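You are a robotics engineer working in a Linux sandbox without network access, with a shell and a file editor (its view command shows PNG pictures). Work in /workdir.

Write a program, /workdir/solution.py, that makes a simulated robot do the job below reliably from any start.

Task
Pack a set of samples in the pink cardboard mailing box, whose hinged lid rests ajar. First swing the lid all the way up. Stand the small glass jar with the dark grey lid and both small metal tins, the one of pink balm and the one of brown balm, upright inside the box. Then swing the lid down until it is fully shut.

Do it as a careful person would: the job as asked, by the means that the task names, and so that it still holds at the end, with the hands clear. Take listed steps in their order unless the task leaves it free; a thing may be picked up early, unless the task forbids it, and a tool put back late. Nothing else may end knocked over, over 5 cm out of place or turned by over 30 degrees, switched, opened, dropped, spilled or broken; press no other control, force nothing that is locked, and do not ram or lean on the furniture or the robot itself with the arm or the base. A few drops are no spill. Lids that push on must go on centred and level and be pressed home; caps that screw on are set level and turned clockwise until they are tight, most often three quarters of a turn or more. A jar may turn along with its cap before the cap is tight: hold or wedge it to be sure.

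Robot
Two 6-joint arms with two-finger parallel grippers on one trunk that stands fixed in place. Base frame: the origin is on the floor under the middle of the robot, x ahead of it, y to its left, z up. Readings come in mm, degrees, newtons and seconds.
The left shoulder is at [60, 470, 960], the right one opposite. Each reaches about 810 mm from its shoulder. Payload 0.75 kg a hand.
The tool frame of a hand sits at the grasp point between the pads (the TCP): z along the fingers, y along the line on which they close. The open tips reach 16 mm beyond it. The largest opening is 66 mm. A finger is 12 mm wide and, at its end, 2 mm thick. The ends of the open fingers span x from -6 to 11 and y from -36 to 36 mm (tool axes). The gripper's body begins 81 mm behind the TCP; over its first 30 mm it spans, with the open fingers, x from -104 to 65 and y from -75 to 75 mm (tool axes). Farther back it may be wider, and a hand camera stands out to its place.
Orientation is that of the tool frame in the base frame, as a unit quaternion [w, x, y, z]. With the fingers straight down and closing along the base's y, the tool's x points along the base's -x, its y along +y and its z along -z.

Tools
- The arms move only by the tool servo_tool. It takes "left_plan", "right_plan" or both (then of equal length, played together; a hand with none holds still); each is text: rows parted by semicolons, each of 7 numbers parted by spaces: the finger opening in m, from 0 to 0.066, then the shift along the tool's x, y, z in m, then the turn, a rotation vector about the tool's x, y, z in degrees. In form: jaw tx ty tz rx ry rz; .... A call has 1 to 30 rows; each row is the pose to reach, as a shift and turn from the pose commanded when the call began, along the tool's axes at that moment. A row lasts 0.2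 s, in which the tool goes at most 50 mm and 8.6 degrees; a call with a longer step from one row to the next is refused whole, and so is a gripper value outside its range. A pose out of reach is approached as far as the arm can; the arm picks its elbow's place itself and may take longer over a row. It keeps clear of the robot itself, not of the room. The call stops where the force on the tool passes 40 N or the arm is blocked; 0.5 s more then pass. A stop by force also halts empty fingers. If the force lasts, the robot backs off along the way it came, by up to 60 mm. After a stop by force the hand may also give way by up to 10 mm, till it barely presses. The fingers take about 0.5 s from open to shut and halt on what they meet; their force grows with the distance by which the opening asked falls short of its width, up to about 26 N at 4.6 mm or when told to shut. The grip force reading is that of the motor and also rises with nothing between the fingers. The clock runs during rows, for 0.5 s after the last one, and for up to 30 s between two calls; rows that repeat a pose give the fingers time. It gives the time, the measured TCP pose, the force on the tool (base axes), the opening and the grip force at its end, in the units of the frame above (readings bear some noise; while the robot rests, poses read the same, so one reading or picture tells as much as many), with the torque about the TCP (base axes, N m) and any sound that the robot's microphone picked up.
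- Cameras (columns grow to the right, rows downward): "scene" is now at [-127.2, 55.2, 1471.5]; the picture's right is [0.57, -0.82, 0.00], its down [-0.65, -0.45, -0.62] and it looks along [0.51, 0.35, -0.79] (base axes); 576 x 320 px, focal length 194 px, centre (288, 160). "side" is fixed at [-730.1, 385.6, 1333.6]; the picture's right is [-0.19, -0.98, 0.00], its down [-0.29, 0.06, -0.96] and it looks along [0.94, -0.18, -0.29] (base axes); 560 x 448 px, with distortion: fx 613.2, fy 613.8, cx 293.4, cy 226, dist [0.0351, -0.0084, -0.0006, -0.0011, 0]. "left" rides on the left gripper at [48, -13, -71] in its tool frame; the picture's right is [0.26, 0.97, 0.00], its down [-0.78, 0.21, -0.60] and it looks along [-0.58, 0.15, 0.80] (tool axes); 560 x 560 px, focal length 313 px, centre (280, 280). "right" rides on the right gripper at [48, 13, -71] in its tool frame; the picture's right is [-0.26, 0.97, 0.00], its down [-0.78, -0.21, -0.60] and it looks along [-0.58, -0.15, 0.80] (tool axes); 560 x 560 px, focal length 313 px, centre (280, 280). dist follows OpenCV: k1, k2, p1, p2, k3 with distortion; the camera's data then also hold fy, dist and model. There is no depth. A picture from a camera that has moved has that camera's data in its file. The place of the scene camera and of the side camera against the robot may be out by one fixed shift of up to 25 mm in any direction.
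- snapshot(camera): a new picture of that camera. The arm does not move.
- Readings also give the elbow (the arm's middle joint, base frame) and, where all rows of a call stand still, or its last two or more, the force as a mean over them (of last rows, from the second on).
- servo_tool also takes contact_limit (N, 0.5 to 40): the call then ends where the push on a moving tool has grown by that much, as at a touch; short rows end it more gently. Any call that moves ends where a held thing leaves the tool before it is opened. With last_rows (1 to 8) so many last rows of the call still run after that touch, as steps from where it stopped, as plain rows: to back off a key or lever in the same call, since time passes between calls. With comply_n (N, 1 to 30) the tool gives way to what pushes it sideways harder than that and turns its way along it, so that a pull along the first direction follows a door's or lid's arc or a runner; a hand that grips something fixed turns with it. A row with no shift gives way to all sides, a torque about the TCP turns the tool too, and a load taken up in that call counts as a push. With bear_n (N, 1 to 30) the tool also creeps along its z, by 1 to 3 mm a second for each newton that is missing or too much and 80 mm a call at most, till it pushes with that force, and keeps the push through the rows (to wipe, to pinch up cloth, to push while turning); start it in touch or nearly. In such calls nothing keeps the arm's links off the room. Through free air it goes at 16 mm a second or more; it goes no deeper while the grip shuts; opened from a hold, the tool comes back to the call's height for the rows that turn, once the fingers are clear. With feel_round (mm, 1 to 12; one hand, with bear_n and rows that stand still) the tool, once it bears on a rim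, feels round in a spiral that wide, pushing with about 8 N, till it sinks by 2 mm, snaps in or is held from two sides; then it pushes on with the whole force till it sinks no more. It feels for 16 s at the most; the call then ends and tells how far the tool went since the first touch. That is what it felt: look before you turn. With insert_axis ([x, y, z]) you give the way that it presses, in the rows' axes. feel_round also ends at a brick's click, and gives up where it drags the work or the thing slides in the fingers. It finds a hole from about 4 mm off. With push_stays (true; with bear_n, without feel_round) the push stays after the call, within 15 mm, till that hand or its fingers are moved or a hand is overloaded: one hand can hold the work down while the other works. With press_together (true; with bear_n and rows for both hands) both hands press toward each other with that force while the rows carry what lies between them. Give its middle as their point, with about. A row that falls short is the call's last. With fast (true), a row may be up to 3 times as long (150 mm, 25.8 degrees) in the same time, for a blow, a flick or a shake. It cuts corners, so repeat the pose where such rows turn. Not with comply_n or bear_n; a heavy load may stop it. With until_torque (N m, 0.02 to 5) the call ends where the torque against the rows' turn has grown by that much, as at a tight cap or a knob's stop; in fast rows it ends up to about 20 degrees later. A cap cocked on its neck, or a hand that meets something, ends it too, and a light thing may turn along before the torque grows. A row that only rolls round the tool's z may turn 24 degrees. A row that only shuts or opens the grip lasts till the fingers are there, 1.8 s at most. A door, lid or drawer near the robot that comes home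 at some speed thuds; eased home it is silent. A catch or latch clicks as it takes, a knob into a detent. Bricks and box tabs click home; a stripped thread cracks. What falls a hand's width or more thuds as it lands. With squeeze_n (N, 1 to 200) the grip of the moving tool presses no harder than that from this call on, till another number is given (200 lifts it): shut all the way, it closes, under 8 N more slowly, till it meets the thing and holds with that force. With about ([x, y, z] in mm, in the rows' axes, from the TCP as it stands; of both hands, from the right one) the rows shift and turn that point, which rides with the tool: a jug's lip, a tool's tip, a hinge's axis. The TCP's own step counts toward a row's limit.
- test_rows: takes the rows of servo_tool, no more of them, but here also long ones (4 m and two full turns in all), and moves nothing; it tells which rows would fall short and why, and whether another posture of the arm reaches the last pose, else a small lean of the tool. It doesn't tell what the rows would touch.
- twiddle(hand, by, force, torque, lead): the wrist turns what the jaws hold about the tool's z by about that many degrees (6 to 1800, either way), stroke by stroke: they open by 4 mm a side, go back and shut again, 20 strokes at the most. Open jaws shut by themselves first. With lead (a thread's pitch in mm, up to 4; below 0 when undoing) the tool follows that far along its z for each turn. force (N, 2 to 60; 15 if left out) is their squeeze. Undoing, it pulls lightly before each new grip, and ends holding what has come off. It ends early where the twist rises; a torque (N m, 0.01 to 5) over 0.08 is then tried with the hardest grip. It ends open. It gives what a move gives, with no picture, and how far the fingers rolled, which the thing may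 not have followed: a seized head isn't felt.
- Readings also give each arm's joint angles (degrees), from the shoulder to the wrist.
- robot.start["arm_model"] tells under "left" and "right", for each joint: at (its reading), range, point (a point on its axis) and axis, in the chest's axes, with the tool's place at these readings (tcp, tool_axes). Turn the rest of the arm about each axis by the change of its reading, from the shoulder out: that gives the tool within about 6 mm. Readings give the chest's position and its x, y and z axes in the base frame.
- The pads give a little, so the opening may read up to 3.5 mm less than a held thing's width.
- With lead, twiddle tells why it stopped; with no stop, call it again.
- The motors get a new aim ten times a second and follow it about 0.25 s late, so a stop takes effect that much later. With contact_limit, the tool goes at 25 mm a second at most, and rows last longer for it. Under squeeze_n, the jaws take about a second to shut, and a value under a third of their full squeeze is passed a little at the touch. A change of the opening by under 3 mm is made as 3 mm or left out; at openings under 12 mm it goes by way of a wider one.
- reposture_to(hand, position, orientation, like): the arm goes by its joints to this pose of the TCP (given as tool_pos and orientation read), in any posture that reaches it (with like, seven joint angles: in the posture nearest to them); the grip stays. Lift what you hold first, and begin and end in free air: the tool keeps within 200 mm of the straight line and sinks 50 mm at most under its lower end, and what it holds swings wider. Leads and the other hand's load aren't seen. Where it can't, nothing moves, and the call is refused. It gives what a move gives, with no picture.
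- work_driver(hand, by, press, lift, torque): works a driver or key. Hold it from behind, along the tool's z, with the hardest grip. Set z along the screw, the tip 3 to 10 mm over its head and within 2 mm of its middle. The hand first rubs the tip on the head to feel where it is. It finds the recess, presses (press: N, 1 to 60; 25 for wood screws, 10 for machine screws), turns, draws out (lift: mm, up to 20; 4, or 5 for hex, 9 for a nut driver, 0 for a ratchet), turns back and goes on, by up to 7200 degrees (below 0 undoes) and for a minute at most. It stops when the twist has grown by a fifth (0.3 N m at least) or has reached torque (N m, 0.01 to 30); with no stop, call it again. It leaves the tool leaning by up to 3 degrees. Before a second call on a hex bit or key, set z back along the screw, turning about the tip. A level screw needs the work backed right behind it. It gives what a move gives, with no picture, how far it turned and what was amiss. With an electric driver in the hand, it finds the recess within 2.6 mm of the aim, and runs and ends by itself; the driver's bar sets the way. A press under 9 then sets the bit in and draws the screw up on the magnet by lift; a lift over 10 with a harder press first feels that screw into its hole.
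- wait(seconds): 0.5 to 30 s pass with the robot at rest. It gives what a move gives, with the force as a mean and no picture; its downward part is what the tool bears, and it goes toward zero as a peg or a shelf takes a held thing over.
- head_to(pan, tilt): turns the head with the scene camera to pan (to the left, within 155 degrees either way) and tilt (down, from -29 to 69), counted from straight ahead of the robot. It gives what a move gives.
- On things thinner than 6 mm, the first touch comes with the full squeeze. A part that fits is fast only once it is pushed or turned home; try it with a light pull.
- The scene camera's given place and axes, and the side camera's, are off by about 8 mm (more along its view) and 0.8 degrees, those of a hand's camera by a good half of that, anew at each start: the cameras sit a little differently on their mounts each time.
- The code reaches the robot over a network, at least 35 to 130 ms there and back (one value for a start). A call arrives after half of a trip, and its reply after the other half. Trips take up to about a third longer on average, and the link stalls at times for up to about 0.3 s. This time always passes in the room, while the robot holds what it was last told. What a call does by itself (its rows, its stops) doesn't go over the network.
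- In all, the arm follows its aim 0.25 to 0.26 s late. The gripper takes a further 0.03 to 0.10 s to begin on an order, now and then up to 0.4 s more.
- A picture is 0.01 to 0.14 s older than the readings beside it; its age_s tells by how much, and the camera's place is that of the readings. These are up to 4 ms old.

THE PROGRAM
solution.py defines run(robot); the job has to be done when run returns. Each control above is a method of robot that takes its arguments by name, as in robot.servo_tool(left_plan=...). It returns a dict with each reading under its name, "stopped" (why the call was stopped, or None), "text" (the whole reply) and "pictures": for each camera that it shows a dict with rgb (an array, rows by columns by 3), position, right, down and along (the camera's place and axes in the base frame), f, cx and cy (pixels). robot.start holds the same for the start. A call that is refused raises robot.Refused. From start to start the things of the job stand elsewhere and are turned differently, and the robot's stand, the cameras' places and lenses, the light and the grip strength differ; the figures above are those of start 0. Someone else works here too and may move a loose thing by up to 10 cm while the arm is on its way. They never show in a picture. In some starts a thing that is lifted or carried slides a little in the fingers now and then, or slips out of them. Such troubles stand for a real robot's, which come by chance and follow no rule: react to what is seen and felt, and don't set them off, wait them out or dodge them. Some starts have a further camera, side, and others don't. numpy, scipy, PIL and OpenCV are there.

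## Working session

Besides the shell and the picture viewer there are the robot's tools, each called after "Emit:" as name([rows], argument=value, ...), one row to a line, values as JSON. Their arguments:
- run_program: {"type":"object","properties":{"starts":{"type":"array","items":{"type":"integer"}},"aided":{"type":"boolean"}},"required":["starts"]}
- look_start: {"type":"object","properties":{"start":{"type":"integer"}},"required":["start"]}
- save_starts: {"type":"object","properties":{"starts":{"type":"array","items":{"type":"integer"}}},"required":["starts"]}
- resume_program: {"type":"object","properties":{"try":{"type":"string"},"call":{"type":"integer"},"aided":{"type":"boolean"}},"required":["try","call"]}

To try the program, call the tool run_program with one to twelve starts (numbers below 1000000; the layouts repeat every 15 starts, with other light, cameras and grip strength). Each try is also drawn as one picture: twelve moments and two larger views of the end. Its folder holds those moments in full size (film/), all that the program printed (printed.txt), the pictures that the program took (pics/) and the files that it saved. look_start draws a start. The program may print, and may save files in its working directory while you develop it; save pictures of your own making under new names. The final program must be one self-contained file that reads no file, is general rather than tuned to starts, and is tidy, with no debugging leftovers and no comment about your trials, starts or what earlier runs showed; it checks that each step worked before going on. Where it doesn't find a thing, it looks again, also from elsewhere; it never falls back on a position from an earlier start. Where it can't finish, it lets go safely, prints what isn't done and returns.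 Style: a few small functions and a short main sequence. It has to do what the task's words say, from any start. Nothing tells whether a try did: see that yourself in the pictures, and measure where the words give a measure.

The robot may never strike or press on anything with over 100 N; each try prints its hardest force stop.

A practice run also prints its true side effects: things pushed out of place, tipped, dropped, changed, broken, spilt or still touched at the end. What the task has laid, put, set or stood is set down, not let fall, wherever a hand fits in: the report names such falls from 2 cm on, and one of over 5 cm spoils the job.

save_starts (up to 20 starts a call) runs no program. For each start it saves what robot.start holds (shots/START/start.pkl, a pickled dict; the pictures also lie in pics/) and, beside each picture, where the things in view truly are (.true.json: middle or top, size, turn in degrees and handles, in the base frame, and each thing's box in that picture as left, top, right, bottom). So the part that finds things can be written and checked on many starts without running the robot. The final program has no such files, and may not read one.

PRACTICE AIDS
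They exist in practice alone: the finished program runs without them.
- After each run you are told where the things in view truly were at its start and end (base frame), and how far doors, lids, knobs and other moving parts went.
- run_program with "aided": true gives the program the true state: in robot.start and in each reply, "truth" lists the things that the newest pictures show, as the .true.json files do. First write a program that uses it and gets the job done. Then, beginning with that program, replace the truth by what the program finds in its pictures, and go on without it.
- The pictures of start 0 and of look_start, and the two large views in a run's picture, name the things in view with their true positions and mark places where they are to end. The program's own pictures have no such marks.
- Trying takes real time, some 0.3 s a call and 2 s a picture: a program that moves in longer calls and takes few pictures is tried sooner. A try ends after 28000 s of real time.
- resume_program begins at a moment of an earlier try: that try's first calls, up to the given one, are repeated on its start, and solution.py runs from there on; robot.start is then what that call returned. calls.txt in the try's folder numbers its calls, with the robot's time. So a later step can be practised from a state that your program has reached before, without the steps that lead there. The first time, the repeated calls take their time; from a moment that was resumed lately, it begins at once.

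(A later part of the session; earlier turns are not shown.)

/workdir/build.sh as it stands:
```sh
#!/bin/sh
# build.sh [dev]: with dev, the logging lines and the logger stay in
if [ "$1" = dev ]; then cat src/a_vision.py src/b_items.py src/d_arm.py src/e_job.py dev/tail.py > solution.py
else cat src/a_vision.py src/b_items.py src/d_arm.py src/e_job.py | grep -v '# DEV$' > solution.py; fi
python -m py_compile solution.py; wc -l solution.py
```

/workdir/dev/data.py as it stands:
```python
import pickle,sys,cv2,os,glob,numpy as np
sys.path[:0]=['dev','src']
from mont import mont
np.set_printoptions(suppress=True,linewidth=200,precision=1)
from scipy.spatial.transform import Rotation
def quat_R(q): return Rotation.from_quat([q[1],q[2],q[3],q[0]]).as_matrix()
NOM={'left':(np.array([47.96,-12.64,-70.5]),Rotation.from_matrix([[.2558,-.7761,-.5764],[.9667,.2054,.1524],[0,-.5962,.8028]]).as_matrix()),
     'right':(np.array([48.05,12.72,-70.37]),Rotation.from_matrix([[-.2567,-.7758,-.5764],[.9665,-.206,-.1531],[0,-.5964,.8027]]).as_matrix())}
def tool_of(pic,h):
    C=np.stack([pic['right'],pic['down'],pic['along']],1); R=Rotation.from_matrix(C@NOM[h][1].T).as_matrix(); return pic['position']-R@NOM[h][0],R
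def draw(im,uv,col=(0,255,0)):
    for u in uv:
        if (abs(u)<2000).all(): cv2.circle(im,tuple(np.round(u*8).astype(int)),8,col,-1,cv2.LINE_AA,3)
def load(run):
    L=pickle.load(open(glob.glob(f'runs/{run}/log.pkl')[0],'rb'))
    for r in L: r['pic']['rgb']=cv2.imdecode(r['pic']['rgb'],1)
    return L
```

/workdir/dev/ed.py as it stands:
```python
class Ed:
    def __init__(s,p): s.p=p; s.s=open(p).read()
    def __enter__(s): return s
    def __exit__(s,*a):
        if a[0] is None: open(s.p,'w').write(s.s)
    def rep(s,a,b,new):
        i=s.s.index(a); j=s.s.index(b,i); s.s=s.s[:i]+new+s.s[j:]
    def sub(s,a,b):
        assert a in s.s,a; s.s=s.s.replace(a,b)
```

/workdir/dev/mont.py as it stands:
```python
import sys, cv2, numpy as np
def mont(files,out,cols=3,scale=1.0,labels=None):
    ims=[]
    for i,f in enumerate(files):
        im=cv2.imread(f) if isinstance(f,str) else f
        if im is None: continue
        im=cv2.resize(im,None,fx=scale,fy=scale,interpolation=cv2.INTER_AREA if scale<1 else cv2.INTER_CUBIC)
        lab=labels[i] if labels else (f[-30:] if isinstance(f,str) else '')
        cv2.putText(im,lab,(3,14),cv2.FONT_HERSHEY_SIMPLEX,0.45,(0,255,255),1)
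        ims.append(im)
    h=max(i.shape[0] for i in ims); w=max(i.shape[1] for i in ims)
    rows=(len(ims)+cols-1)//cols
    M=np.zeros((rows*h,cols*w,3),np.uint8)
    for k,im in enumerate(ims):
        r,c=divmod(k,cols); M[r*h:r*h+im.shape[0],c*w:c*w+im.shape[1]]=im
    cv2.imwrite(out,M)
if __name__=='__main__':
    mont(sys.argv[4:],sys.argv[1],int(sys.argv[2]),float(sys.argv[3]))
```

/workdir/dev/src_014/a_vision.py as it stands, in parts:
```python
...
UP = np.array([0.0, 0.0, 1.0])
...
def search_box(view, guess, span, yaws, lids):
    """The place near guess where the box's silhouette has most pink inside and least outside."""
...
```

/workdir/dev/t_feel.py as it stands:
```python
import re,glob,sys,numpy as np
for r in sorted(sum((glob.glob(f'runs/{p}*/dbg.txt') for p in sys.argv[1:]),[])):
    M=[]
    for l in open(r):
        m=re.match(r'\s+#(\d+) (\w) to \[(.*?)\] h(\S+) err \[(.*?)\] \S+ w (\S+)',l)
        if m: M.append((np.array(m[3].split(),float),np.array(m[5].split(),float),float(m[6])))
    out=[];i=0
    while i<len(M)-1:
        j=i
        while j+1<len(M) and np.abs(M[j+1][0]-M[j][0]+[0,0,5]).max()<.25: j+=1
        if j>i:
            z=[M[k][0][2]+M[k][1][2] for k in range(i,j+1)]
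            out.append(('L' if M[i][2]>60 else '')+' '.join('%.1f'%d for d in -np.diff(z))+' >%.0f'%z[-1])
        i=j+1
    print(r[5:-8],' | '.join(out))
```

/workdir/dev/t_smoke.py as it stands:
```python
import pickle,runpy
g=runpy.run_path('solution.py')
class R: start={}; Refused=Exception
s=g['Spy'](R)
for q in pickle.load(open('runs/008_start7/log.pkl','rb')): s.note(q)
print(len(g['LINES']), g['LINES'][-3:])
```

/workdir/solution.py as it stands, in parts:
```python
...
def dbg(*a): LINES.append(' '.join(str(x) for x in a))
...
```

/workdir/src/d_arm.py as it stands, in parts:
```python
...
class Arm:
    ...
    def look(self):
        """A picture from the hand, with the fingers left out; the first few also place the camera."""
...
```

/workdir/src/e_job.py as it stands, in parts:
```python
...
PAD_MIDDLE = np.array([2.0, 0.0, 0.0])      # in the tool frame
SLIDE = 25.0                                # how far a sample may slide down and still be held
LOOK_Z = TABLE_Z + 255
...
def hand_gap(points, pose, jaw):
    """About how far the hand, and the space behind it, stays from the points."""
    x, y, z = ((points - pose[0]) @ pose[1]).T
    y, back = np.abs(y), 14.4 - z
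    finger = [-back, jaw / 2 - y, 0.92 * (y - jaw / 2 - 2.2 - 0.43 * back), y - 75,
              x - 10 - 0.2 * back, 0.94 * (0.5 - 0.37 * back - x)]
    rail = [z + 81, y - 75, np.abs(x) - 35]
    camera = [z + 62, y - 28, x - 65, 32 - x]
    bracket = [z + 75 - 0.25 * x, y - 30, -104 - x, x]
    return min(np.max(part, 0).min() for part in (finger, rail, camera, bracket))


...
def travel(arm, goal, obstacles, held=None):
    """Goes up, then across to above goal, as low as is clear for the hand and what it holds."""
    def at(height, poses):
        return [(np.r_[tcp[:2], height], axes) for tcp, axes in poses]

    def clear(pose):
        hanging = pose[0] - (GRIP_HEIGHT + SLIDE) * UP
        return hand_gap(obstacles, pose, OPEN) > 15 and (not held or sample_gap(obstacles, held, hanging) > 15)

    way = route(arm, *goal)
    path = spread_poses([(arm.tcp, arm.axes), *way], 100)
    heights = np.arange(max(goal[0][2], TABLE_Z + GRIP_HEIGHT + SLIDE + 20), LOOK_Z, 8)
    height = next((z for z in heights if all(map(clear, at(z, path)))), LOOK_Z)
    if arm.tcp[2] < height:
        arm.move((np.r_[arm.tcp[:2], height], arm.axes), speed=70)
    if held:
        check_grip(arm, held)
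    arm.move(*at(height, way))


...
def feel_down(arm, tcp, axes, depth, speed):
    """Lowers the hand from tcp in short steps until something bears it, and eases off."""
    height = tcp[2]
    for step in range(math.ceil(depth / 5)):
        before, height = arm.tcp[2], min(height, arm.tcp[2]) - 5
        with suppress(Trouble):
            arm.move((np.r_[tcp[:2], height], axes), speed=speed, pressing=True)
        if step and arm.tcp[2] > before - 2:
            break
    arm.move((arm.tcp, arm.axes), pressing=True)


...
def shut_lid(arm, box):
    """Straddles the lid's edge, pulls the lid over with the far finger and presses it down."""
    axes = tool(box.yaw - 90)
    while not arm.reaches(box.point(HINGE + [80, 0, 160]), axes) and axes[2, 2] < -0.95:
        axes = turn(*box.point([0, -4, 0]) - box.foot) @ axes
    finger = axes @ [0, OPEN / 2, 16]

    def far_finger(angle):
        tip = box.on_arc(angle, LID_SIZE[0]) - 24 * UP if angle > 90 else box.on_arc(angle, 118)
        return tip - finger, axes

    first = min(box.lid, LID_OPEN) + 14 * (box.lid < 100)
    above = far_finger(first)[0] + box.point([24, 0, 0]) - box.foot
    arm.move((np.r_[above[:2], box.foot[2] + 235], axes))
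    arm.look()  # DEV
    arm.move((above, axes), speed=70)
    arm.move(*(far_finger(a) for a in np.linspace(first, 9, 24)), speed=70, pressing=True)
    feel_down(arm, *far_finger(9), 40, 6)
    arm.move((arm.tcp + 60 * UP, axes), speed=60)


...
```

```bash
cd /workdir; cp solution.py dev/sol_017.py; rm -rf dev/src_017; cp -r src dev/src_017; python dev/t_feel.py 017; cat > dev/sum.sh <<'E'
#!/bin/sh
# sum.sh RUN: one block for each start
for r in runs/$1*; do echo "$r maxF $(grep -o ' F[0-9]*' $r/dbg.txt | tr -d ' F' | sort -n | tail -1) minboxq $(grep '^box' $r/dbg.txt | grep -o ' q[0-9.]*' | sort | head -1) lids $(grep '^box' $r/dbg.txt | sed 's/.*\] \(\S*\) \(\S*\) q.*/\2/' | tr '\n' ' ')"
echo "   plans: $(grep '^plan' $r/dbg.txt | sed 's/plan \(.\)[a-z]* \(glass \|tin of \)\(.\).* lean \([0-9]*\) room \(\S*\).*/\1\3:\4:\5/' | tr '\n' ' ')  rechecks $(grep '^recheck' $r/dbg.txt | grep -o 'q[0-9.]*' | tr '\n' ' ') $(grep -c 'pick.*None' $r/dbg.txt) none"; grep '!!' $r/dbg.txt | cut -c1-140; done
E
chmod +x dev/sum.sh; dev/sum.sh 017
```

```text
017_start122 5.8 >785 | 0.3 >780 | 0.5 >777 | 5.3 >779 | L4.4 5.4 3.0 0.5 >823
017_start124 5.2 4.8 4.8 5.9 0.9 >778 | 6.2 >791 | 0.7 >780 | 5.4 5.5 4.5 5.3 4.2 1.9 >778 | L6.4 >838 | L5.9 0.5 >829
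017_start127 5.5 >787 | 1.3 >780 | 5.2 4.3 5.8 5.2 2.1 0.5 >778 | 6.2 >792 | 4.3 3.4 0.7 >779 | 5.0 4.6 5.3 3.2 0.4 >787 | L4.0 4.7 5.1 3.0 1.0 >828
017_start129 5.2 4.1 6.2 4.9 4.1 3.8 0.2 >778 | 7.0 >802 | 3.1 6.5 1.2 >782 | 3.8 6.0 4.1 5.2 4.7 0.1 >781 | 6.6 4.7 4.9 5.3 2.4 0.7 >782 | L4.6 4.9 4.4 5.4 0.8 >824
017_start134 4.4 6.1 4.4 1.4 >779 | 4.7 5.4 5.4 4.8 4.7 0.6 >782 | 5.4 5.0 5.2 5.0 5.2 3.5 0.5 >778 | 7.3 >792 | 7.1 >781 | L4.9 3.5 6.7 1.9 >832 | L4.6 6.0 4.4 5.6 2.0 0.6 >828
017_start135 5.4 4.9 3.0 0.9 >784 | 5.2 0.4 >773 | 5.7 3.6 7.9 >788 | 2.2 1.9 >805 | L3.3 7.2 2.4 6.4 0.4 >829
runs/017_start122 maxF 27 minboxq  q0.95 lids 30.4 29.8 130.8 130.3 130.2 130.1 131.1 130.7 -0.3 
   plans: lj:0:24 lp:15:31 lb:0:33 lb:0:27   rechecks q0.81 q0.96 q0.90 q0.97  1 none
runs/017_start124 maxF 27 minboxq  q0.95 lids 31.4 130.9 130.9 131.2 130.7 130.9 0.2 
   plans: lj:0:33 lp:0:27 lb:0:31   rechecks q0.82 q0.95 q0.97 q0.97  0 none
runs/017_start127 maxF 29 minboxq  q0.97 lids 29.7 130.6 130.7 130.7 130.7 130.7 130.9 1.3 
   plans: lj:0:24 lp:35:19 lp:0:25 lb:15:13   rechecks q0.80 q0.97 q0.99 q0.98  0 none
runs/017_start129 maxF 28 minboxq  q0.96 lids 29.9 130.9 130.4 130.5 130.7 130.9 130.9 0.5 
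   plans: lj:0:22 lp:25:32 lp:0:24 lb:8:21   rechecks q0.80 q0.97 q0.96 q0.96  0 none
runs/017_start134 maxF 31 minboxq  q0.95 lids 29.6 131.2 130.8 130.7 130.6 130.5 130.8 3.7 1.3 
   plans: lj:0:24 lp:15:25 lb:25:5 lb:0:28   rechecks q0.74 q0.92 q0.93 q0.92  0 none
runs/017_start135 maxF 31 minboxq  q0.96 lids 29.6 130.6 130.9 130.5 130.6 130.4 130.7 1.4 
   plans: lj:0:31 lp:35:7 lp:0:21 lb:0:25   rechecks q0.79 q0.97 q0.92 q0.96  0 none
   !! call 203 servo_tool None ['heard: thud']
```

```bash
cd /workdir; grep -n "" runs/017_start135/dbg.txt | sed 's/  */ /g' | awk '/plan left tin of brown/{f=1} f' | head -28 | cut -c1-120; python - <<'E'
import sys; sys.path.insert(0,'dev')
from data import *
ims=[]
for run in('017_start135','017_start134'):
    L=load(run)
    ims+=[cv2.cvtColor(q['pic']['rgb'],cv2.COLOR_RGB2BGR) for q in L if 30<q['opening']<56]
mont(ims,'dev/m1.png',6,0.4)
E
```

```text
187:plan left tin of brown balm lean 0 room 25 [ 0. -61. 3.]
188: #174 l to [353.6 179.9 916. ] h-92 err [ 0.2 -1.9 0.3] 0.1 w 65.7 F20 lid None
189: #175 l to [353.6 179.9 916. ] h-92 err [-0.5 1.3 -1.9] 0.3 w 65.7 F20 lid None
190: #176 look 57
191:pick 140 [ 4. 7.7 -1.3]
192: #177 l to [357.6 187.6 842.7] h-92 err [0.6 1. 1.1] 0.6 w 65.7 F6 lid None
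193: #178 look 58
194:pick 68 [3.7 1.5 2.8]
195: #179 l to [361.3 189.1 801.5] h-92 err [-0.2 -0.1 0.5] 0.4 w 65.7 F8 lid None
196: #180 look 59
197:pick 24 [2.1 0.7 0.8]
198: #181 l to [363.4 189.8 778.4] h-92 err [ 0.4 -1.3 -0.3] 0.2 w 65.7 F16 lid None
199: #183 l to [365.1 188.9 885. ] h-92 err [-0.9 -0.2 -1.5] 0.6 w 39.8 F11 lid None
200: #184 l to [397.9 384.1 885. ] h-92 err [ 0.4 -1.1 2.2] 0.5 w 39.8 F17 lid None
201: #185 look 60
202:recheck [ 1.7 -0.1 -2.4] 0.3 q0.96 n76
203: #186 l to [395.4 267. 887.2] h-92 err [ 0.4 -0.4 0. ] 0.3 w 39.8 F17 lid None
204: #187 l to [395.4 267. 804.1] h-92 err [ 0.5 -0.6 4.7] 0.5 w 39.8 F13 lid None
205: #188 l to [395.4 267. 799.1] h-92 err [ 1.5 -1.2 7.5] 0.7 w 39.8 F17 lid None
206: #189 l to [395.4 267. 794.1] h-92 err [ 1.8 -1.7 10.6] 0.7 w 39.8 F20 lid None
207: #190 l to [397.2 265.3 804.7] h-92 err [-0.1 0. 0.3] 0.1 w 39.8 F11 lid None
208: #192 l to [396.7 264.9 874.7] h-92 err [ 0.2 -0.1 -2.3] 0.6 w 53.8 F11 lid None
209: #193 l to [396.9 264.8 960. ] h-92 err [-0.9 0.7 -1.6] 0.1 w 65.8 F10 lid None
210: #194 l to [ 391. 465.4 1005. ] h-82 err [-0.4 0.6 1.3] 0.5 w 65.8 F15 lid None
211: #195 look 61
212:box [395.1 329.5 751.9] -1.8 130.7 q0.97 n140 [0. 0.4 0. ] ['-17:0.71:1406', '35:0.57:1269', '73:0.55:1461', '131:0.
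213:packed {'glass jar': array([-3., 58., 54.]), ' pink balm': array([ 2., -8., 45.]), 'brown balm': array([ -4., -65., 
214: #196 l to [542.3 324.9 986.9] h-92 err [-0.6 -0.1 0.2] 0.2 w 65.8 F27 lid None
```

View /workdir/dev/m1.png

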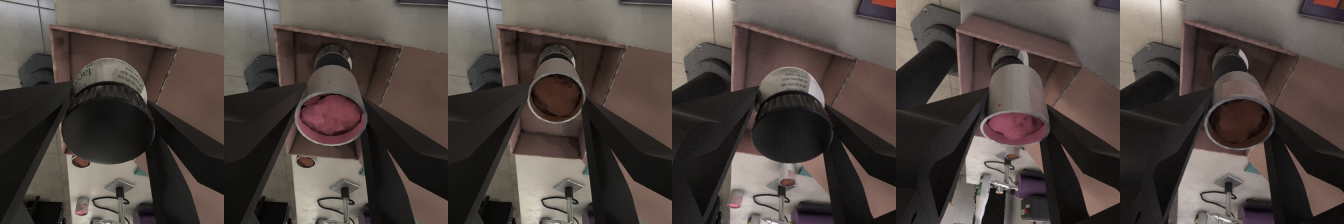

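```bash
cd /workdir; cat > /tmp/e5.py <<'E'
import sys; sys.path.insert(0,'dev')
from ed import Ed
with Ed('src/e_job.py') as e:
    e.sub('SLIDE = 25.0 ','SLIDE = 30.0 ')
    e.sub('before - 2:','before - 1.5:')
    e.sub('np.max(part, 0).min() for','np.max(part, 0).min(initial=99) for')
    e.sub('GRIP_HEIGHT + SLIDE + 20), LOOK_Z','GRIP_HEIGHT + SLIDE + 15), LOOK_Z')
with Ed('src/a_vision.py') as e:
    e.s='''"""Packs a glass jar and two balm tins into a mailing box and shuts its lid.

The left arm does the job by its hand camera; the right arm only hands over what stands beyond its reach.
"""
'''+e.s
E
python /tmp/e5.py; ./build.sh; awk 'length>120{print FILENAME": "FNR": "length}' solution.py; sed -n '/^# -* looking/,$p' solution.py
```

```text
1000 solution.py
solution.py: 733: 121
# ---------------------------------------------------------------- looking

def look_from(arm, place, axes):
    """A picture from high above the place, or from as near to there as the arm gets."""
    with suppress(Trouble):
        go_high(arm, np.r_[place[:2], LOOK_Z], axes)
    return arm.look()


def find_box(arm, guess):
    """Measures the box from its left side, looking from elsewhere until it shows."""
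    detours = [(-45, -20), (40, -35), (0, -170), (0, 170), (120, 0), (0, -330), (120, 200), (120, -200)]
    detour = (0, 0)
    for _ in range(12):
        view = look_from(arm, guess.point([detour[0] - 10, detour[1] + 135, 0]), tool(guess.yaw - 80, 20))
        found = locate_box(view, guess)
        if found and np.linalg.norm(found[0].foot - guess.foot) < 35 and np.linalg.norm(detour) < 80:
            arm.tilt = found[1] @ arm.tilt
            return found[0], view.changed(axes=found[1] @ view.axes)
        if not (found or detours):
            break
        guess, detour = (found[0], (0, 0)) if found else (guess, detours.pop(0))
    raise Trouble("the box is not to be seen")


def recheck_box(view, box, span, tilt_spread):
    """The box as a close view shows it, which has to be within about span of where it was measured."""
    guesses = [search_box(view, replace(box, foot=box.foot + rise * UP), span, box.yaw + np.array([-3, 0, 3]), [box.lid])
               for rise in (-14, -7, 0, 7, 14)]
    seen, _, quality, count = max((fit_box(view, guess, 2, tilt_spread) for guess in guesses),
                                  key=lambda fit: fit[2] * min(fit[3], 50))
    if quality < 0.64 or count < 25:
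        raise Trouble("the box is not where it was")
    return seen


def sweep(arm, start):
    """Views of the table from start on to the right, as far as the arm reaches."""
    places, axes = [np.r_[start[0], start[1] - way, LOOK_Z] for way in range(0, 900, 40)], tool(-80, 20)
    return [look_from(arm, place, axes) for place in places if arm.reaches(place, axes)]


def spot_samples(views, floor):
    """The top of each sample that the views show standing: of its sightings, the most central one."""
    tops = {}
    for thing in SAMPLES:
        seen = []
        for view in views:
            top = find_sample(view, thing, view.on_plane(np.array([280.0, 130.0]), floor + thing.height), 200)
            if top is not None:
                seen.append(view.on_plane(view.project(top), floor + thing.height))
        if seen:
            tops[thing] = min(seen, key=lambda top: np.linalg.norm(seen - top, axis=1).sum())
    return tops


def survey(arm, box):
    """Finds the box, the samples and what stands about them, along further lanes while one is missing."""
    box, overview = find_box(arm, box)
    tops = {thing: top for thing, top in spot_samples([overview], box.foot[2] + WALL).items() if box.holds(top)}
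    points = np.empty((0, 3))
    for lane in ((-15, 20), (-50, 330), (110, 330)):
        views = sweep(arm, box.foot + [*lane, 0]) if len(tops) < len(SAMPLES) else []
        if len(views) > 2:
            found, tilt = find_clutter(views)
            tops = spot_samples([view.changed(axes=tilt @ view.axes) for view in views], box.foot[2]) | tops
            if not len(points):
                # The first sweep also tells how the hand was truly headed when it measured the box.
                yaw = heading_of(tilt[:, 0])
                arm.tilt = turn(0, 0, yaw) @ arm.tilt
                box = Box(overview.tcp + turn(0, 0, yaw) @ (box.foot - overview.tcp), box.yaw + yaw, box.lid)
            points = np.vstack([points, found])
    own = (np.abs(box.local(points)[:, :2]) < BOX_SIZE[:2] / 2 + 20).all(1)
    for thing, top in tops.items():
        own |= (np.linalg.norm((points - top)[:, :2], axis=1) < thing.radius + 16) & (points[:, 2] < top[2] + 25)
    return Scene(box, tops, points[~own])


# ---------------------------------------------------------------- the samples' way into the box

def holds(arm, thing):
    return arm.jaw == 0 and 30 < arm.opening < 2 * thing.radius + 4


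def check_grip(arm, thing):
    if not holds(arm, thing):
        raise Trouble(f"the {thing.name} is not in the fingers")


def pick(arm, thing, top, axes, obstacles):
    """Closes in on the sample, looking again at each step, and grips it. Returns where it stood."""
    top = np.r_[top[:2], TABLE_Z + thing.height]
    travel(arm, grip_pose(top - thing.height * UP, axes, 140), obstacles)
    for back, span in ((140, 28), (68, 16), (24, 10)):
        arm.move(grip_pose(top - thing.height * UP, axes, back), speed=70)
        view = arm.look()
        seen = find_sample(view, thing, top, span, least=0.65)
        if seen is not None and np.linalg.norm((seen - top)[:2]) < 1.5 * span:
            top = seen
        elif back > 30 or not thing.has_colour(view, top):
            raise Trouble(f"the {thing.name} is not where it was")
    arm.move(grip_pose(top - thing.height * UP, axes), speed=40)
    arm.grip(0)
    check_grip(arm, thing)
    return np.r_[top[:2], arm.tcp[2] - GRIP_HEIGHT]


def set_down(arm, thing, foot, axes):
    """Lowers the held sample step by step until it is borne, lets go and lifts the hand off it."""
    tcp = grip_pose(foot, axes)[0]
    arm.move((tcp + SLIDE * UP, axes), speed=45, pressing=True)
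    if arm.tcp[2] > tcp[2] + SLIDE + 12:
        raise Trouble(f"the {thing.name} met something on its way down")
    feel_down(arm, tcp + SLIDE * UP, axes, SLIDE + 20, 30)
    arm.grip(release_opening(thing))
    arm.move((arm.tcp + 70 * UP, axes), speed=50)
    arm.jaw = OPEN


def aim_into_box(arm, thing, box, slot, axes, obstacles):
    """Carries the sample to where the camera has the whole box ahead, and measures the slot from there."""
    lean = math.degrees(math.acos(min(-axes[2, 2], 1)))
    end = np.sign(box.local(box.foot + axes[:, 0])[1])
    travel(arm, grip_pose(box.point([0, end * (56 + 1.5 * lean), WALL]), axes), obstacles, thing)
    view = arm.look()
    held = arm.tcp + axes @ PAD_MIDDLE + RING * (thing.radius + 2) - GRIP_HEIGHT * UP
    view.hide(np.vstack([held - SLIDE * UP, held + thing.height * UP]))
    return recheck_box(view, box, 24, 1).point(box.local(slot))


def plan_move(arm, scene, thing, vacated, least_room):
    """The axes to grip the sample with, and the foot and axes to set it down with; None if there is no room.

    What can only be gripped aslant or by the right arm goes toward a place that another sample has left."""
    box, obstacles, foot = scene.box, scene.obstacles(but=thing), np.r_[scene.tops[thing][:2], TABLE_Z]
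    axes, lean, room = choose_pose(arm, foot, (0, 8, 15, 25, 35, 45), box.yaw, OPEN, obstacles)
    inside = slots(box, thing) if arm.hand == "left" and lean <= 15 else []
    nearer = [place + share * (foot - place) for share in (0, 0.2, 0.4, 0.6) for place in vacated]
    for feet, margins in ((inside, (7, 2)), (nearer, (28, 16, 7))) if room > least_room else ():
        place = choose_place(arm, thing, feet, margins, lean, box.yaw, obstacles)
        if place:
            return axes, *place
    return None


def move_sample(arm, scene, thing, grip_axes, foot, axes):
    """Takes the sample to foot, or back to its place if the way fails. Returns where it stood."""
    obstacles = scene.obstacles(but=thing)
    stood = pick(arm, thing, scene.tops[thing], grip_axes, obstacles)
    try:
        if scene.box.holds(foot):
            foot = aim_into_box(arm, thing, scene.box, foot, axes, obstacles)
            arm.move((np.r_[grip_pose(foot, axes)[0][:2], arm.tcp[2]], axes), speed=80)
        else:
            foot = np.r_[foot[:2], stood[2]]
            travel(arm, grip_pose(foot, axes), obstacles, thing)
        check_grip(arm, thing)
        set_down(arm, thing, foot, axes)
    except Trouble:
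        if holds(arm, thing):
            travel(arm, grip_pose(stood, grip_axes), obstacles, thing)
            set_down(arm, thing, stood, grip_axes)
        raise
    return stood


def fetch(arms, scene, thing, vacated, least_room):
    """Moves the sample with the first arm that has room for it, and tells whether that worked."""
    for arm in arms:
        plan = plan_move(arm, scene, thing, vacated, least_room)
        if plan:
            break
    else:
        return False
    try:
        if arm is not arms[0]:
            park(arms[0])
            go_high(arm, np.r_[scene.tops[thing][:2] - [60, 0], LOOK_Z + 60], tool())
        stood = move_sample(arm, scene, thing, *plan)
        if scene.box.holds(plan[1]):
            vacated.append(stood)
        return True
    except Trouble as trouble:
        print("Trying again:", trouble)
        let_go(arm)
        return False
    finally:
        if arm is not arms[0]:
            park(arm)


def let_go(arm):
    """Lowers what the hand still holds until it is borne, opens the fingers and draws them back."""
    with suppress(Trouble):
        if arm.jaw == 0 and arm.opening > 25:
            feel_down(arm, arm.tcp, arm.axes, arm.tcp[2] - TABLE_Z - GRIP_HEIGHT + 5, 30)
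    with suppress(Trouble):
        if arm.opening > 25:
            arm.grip(OPEN)
        arm.move((arm.within_reach(arm.tcp + 50 * unit(UP - arm.axes[:, 2]), arm.axes), arm.axes), pressing=True)
        arm.grip(OPEN)


def pack(arms, box):
    """Brings in one sample after the other until all are seen standing in the box."""
    vacated, failures = [], dict.fromkeys(SAMPLES, 0)
    for _ in range(14):
        scene = survey(arms[0], box)
        box = scene.box
        missing = [thing for thing in SAMPLES if thing not in scene.tops or not box.holds(scene.tops[thing])]
        if not missing:
            return box
        standing = [thing for thing in missing if thing in scene.tops and failures[thing] < 6]
        if not standing:
            break
        thing = min(standing, key=lambda t: failures[t] // 2)
        if not fetch(arms, scene, thing, vacated, -2 * max(failures[thing] - 1, 0)):
            failures[thing] += 1
    raise Trouble("not standing in the box: " + ", ".join(thing.name for thing in missing))


# ---------------------------------------------------------------- the lid

def open_lid(arm, box):
    """Slips the shut fingertips under the lid and pushes it along its arc to the stop."""
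    def fingertips(angle, radius):
        return box.on_arc(angle, radius) - 16 * axes[:, 2], axes

    below = max(box.lid - 20, 9)
    for aside in (0, 15, -15, 30, -30, 45, -45):
        axes = tool(box.yaw, 45) @ turn(aside, 0, 0)
        if arm.reaches(*fingertips(below + 12, 195)):
            break
    arm.move(fingertips(max(below, 40), 230), fingertips(below + 12, 195))
    box = recheck_box(arm.look().changed(axes=arm.axes), box, 48, 3)
    arm.jaw = 0
    arm.move(fingertips(below, 170), fingertips(below, 124), speed=50)
    arm.move(*(fingertips(a, 122) for a in np.linspace(below, LID_OPEN + 3, 24)), speed=70, pressing=True)
    arm.move(fingertips(110, 120), fingertips(90, 190))
    arm.grip(OPEN)


def shut_lid(arm, box):
    """Straddles the lid's edge, pulls the lid over with the far finger and presses it down."""
    axes = tool(box.yaw - 90)
    while not arm.reaches(box.point(HINGE + [80, 0, 160]), axes) and axes[2, 2] < -0.95:
        axes = turn(*box.point([0, -4, 0]) - box.foot) @ axes
    finger = axes @ [0, OPEN / 2, 16]

    def far_finger(angle):
        tip = box.on_arc(angle, LID_SIZE[0]) - 24 * UP if angle > 90 else box.on_arc(angle, 118)
        return tip - finger, axes

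    first = min(box.lid, LID_OPEN) + 14 * (box.lid < 100)
    above = far_finger(first)[0] + box.point([24, 0, 0]) - box.foot
    arm.move((np.r_[above[:2], box.foot[2] + 235], axes))
    arm.move((above, axes), speed=70)
    arm.move(*(far_finger(a) for a in np.linspace(first, 9, 24)), speed=70, pressing=True)
    feel_down(arm, *far_finger(9), 40, 6)
    arm.move((arm.tcp + 60 * UP, axes), speed=60)


def swing_lid(arm, box, swing, goal, tolerance):
    """Swings the lid until it is seen at the goal angle."""
    for attempt in range(5):
        try:
            swing(arm, box)
        except Trouble as trouble:
            print("Trying again:", trouble)
            let_go(arm)
        box, _ = find_box(arm, replace(box, lid=goal))
        if abs(box.lid - goal) < tolerance + 0.5 * attempt:
            return box
    raise Trouble(f"the lid stands at {box.lid:.0f} degrees")


def run(robot):
    left, right = Arm(robot, "left"), Arm(robot, "right")
    to_do = ["open the lid", "pack the samples", "shut the lid"]
    try:
        right.settle()
        park(right)
        left.settle()
        box, _ = find_box(left, rough_box(left.look(), Box(np.r_[left.tcp[:2], TABLE_Z], 0.0, 0.0)))
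        box = swing_lid(left, box, open_lid, LID_OPEN, 4)
        to_do.pop(0)
        box = pack((left, right), box)
        to_do.pop(0)
        swing_lid(left, box, shut_lid, 0.0, 1.5)
        print("Done: the samples stand in the box and its lid is shut.")
    except (Trouble, robot.Refused) as trouble:
        print(f"Not done: {', '.join(to_do)} ({trouble}).")
        with suppress(Trouble, robot.Refused):
            let_go(left)
            park(left)
```

```bash
cd /workdir; cat > /tmp/e6.py <<'E'
import sys; sys.path.insert(0,'dev')
from ed import Ed
with Ed('src/e_job.py') as e:
    e.rep('    guesses = [search_box','    seen, _, quality','''    yaws = box.yaw + np.array([-3, 0, 3])
    guesses = [search_box(view, replace(box, foot=box.foot + rise * UP), span, yaws, [box.lid])
               for rise in (-14, -7, 0, 7, 14)]
''')
    e.sub('''    arm.look()  # DEV
''','')
E
python /tmp/e6.py; ./build.sh dev; python dev/t_smoke.py
```

```text
1054 solution.py
34 ['      TRUE tin1 [400. 264. 774.] 54.0 0', '      TRUE sample jar [400. 380. 777.] -75.0 0', '      TRUE pink mailer [402. 329. 780.] -90.0 0']
```

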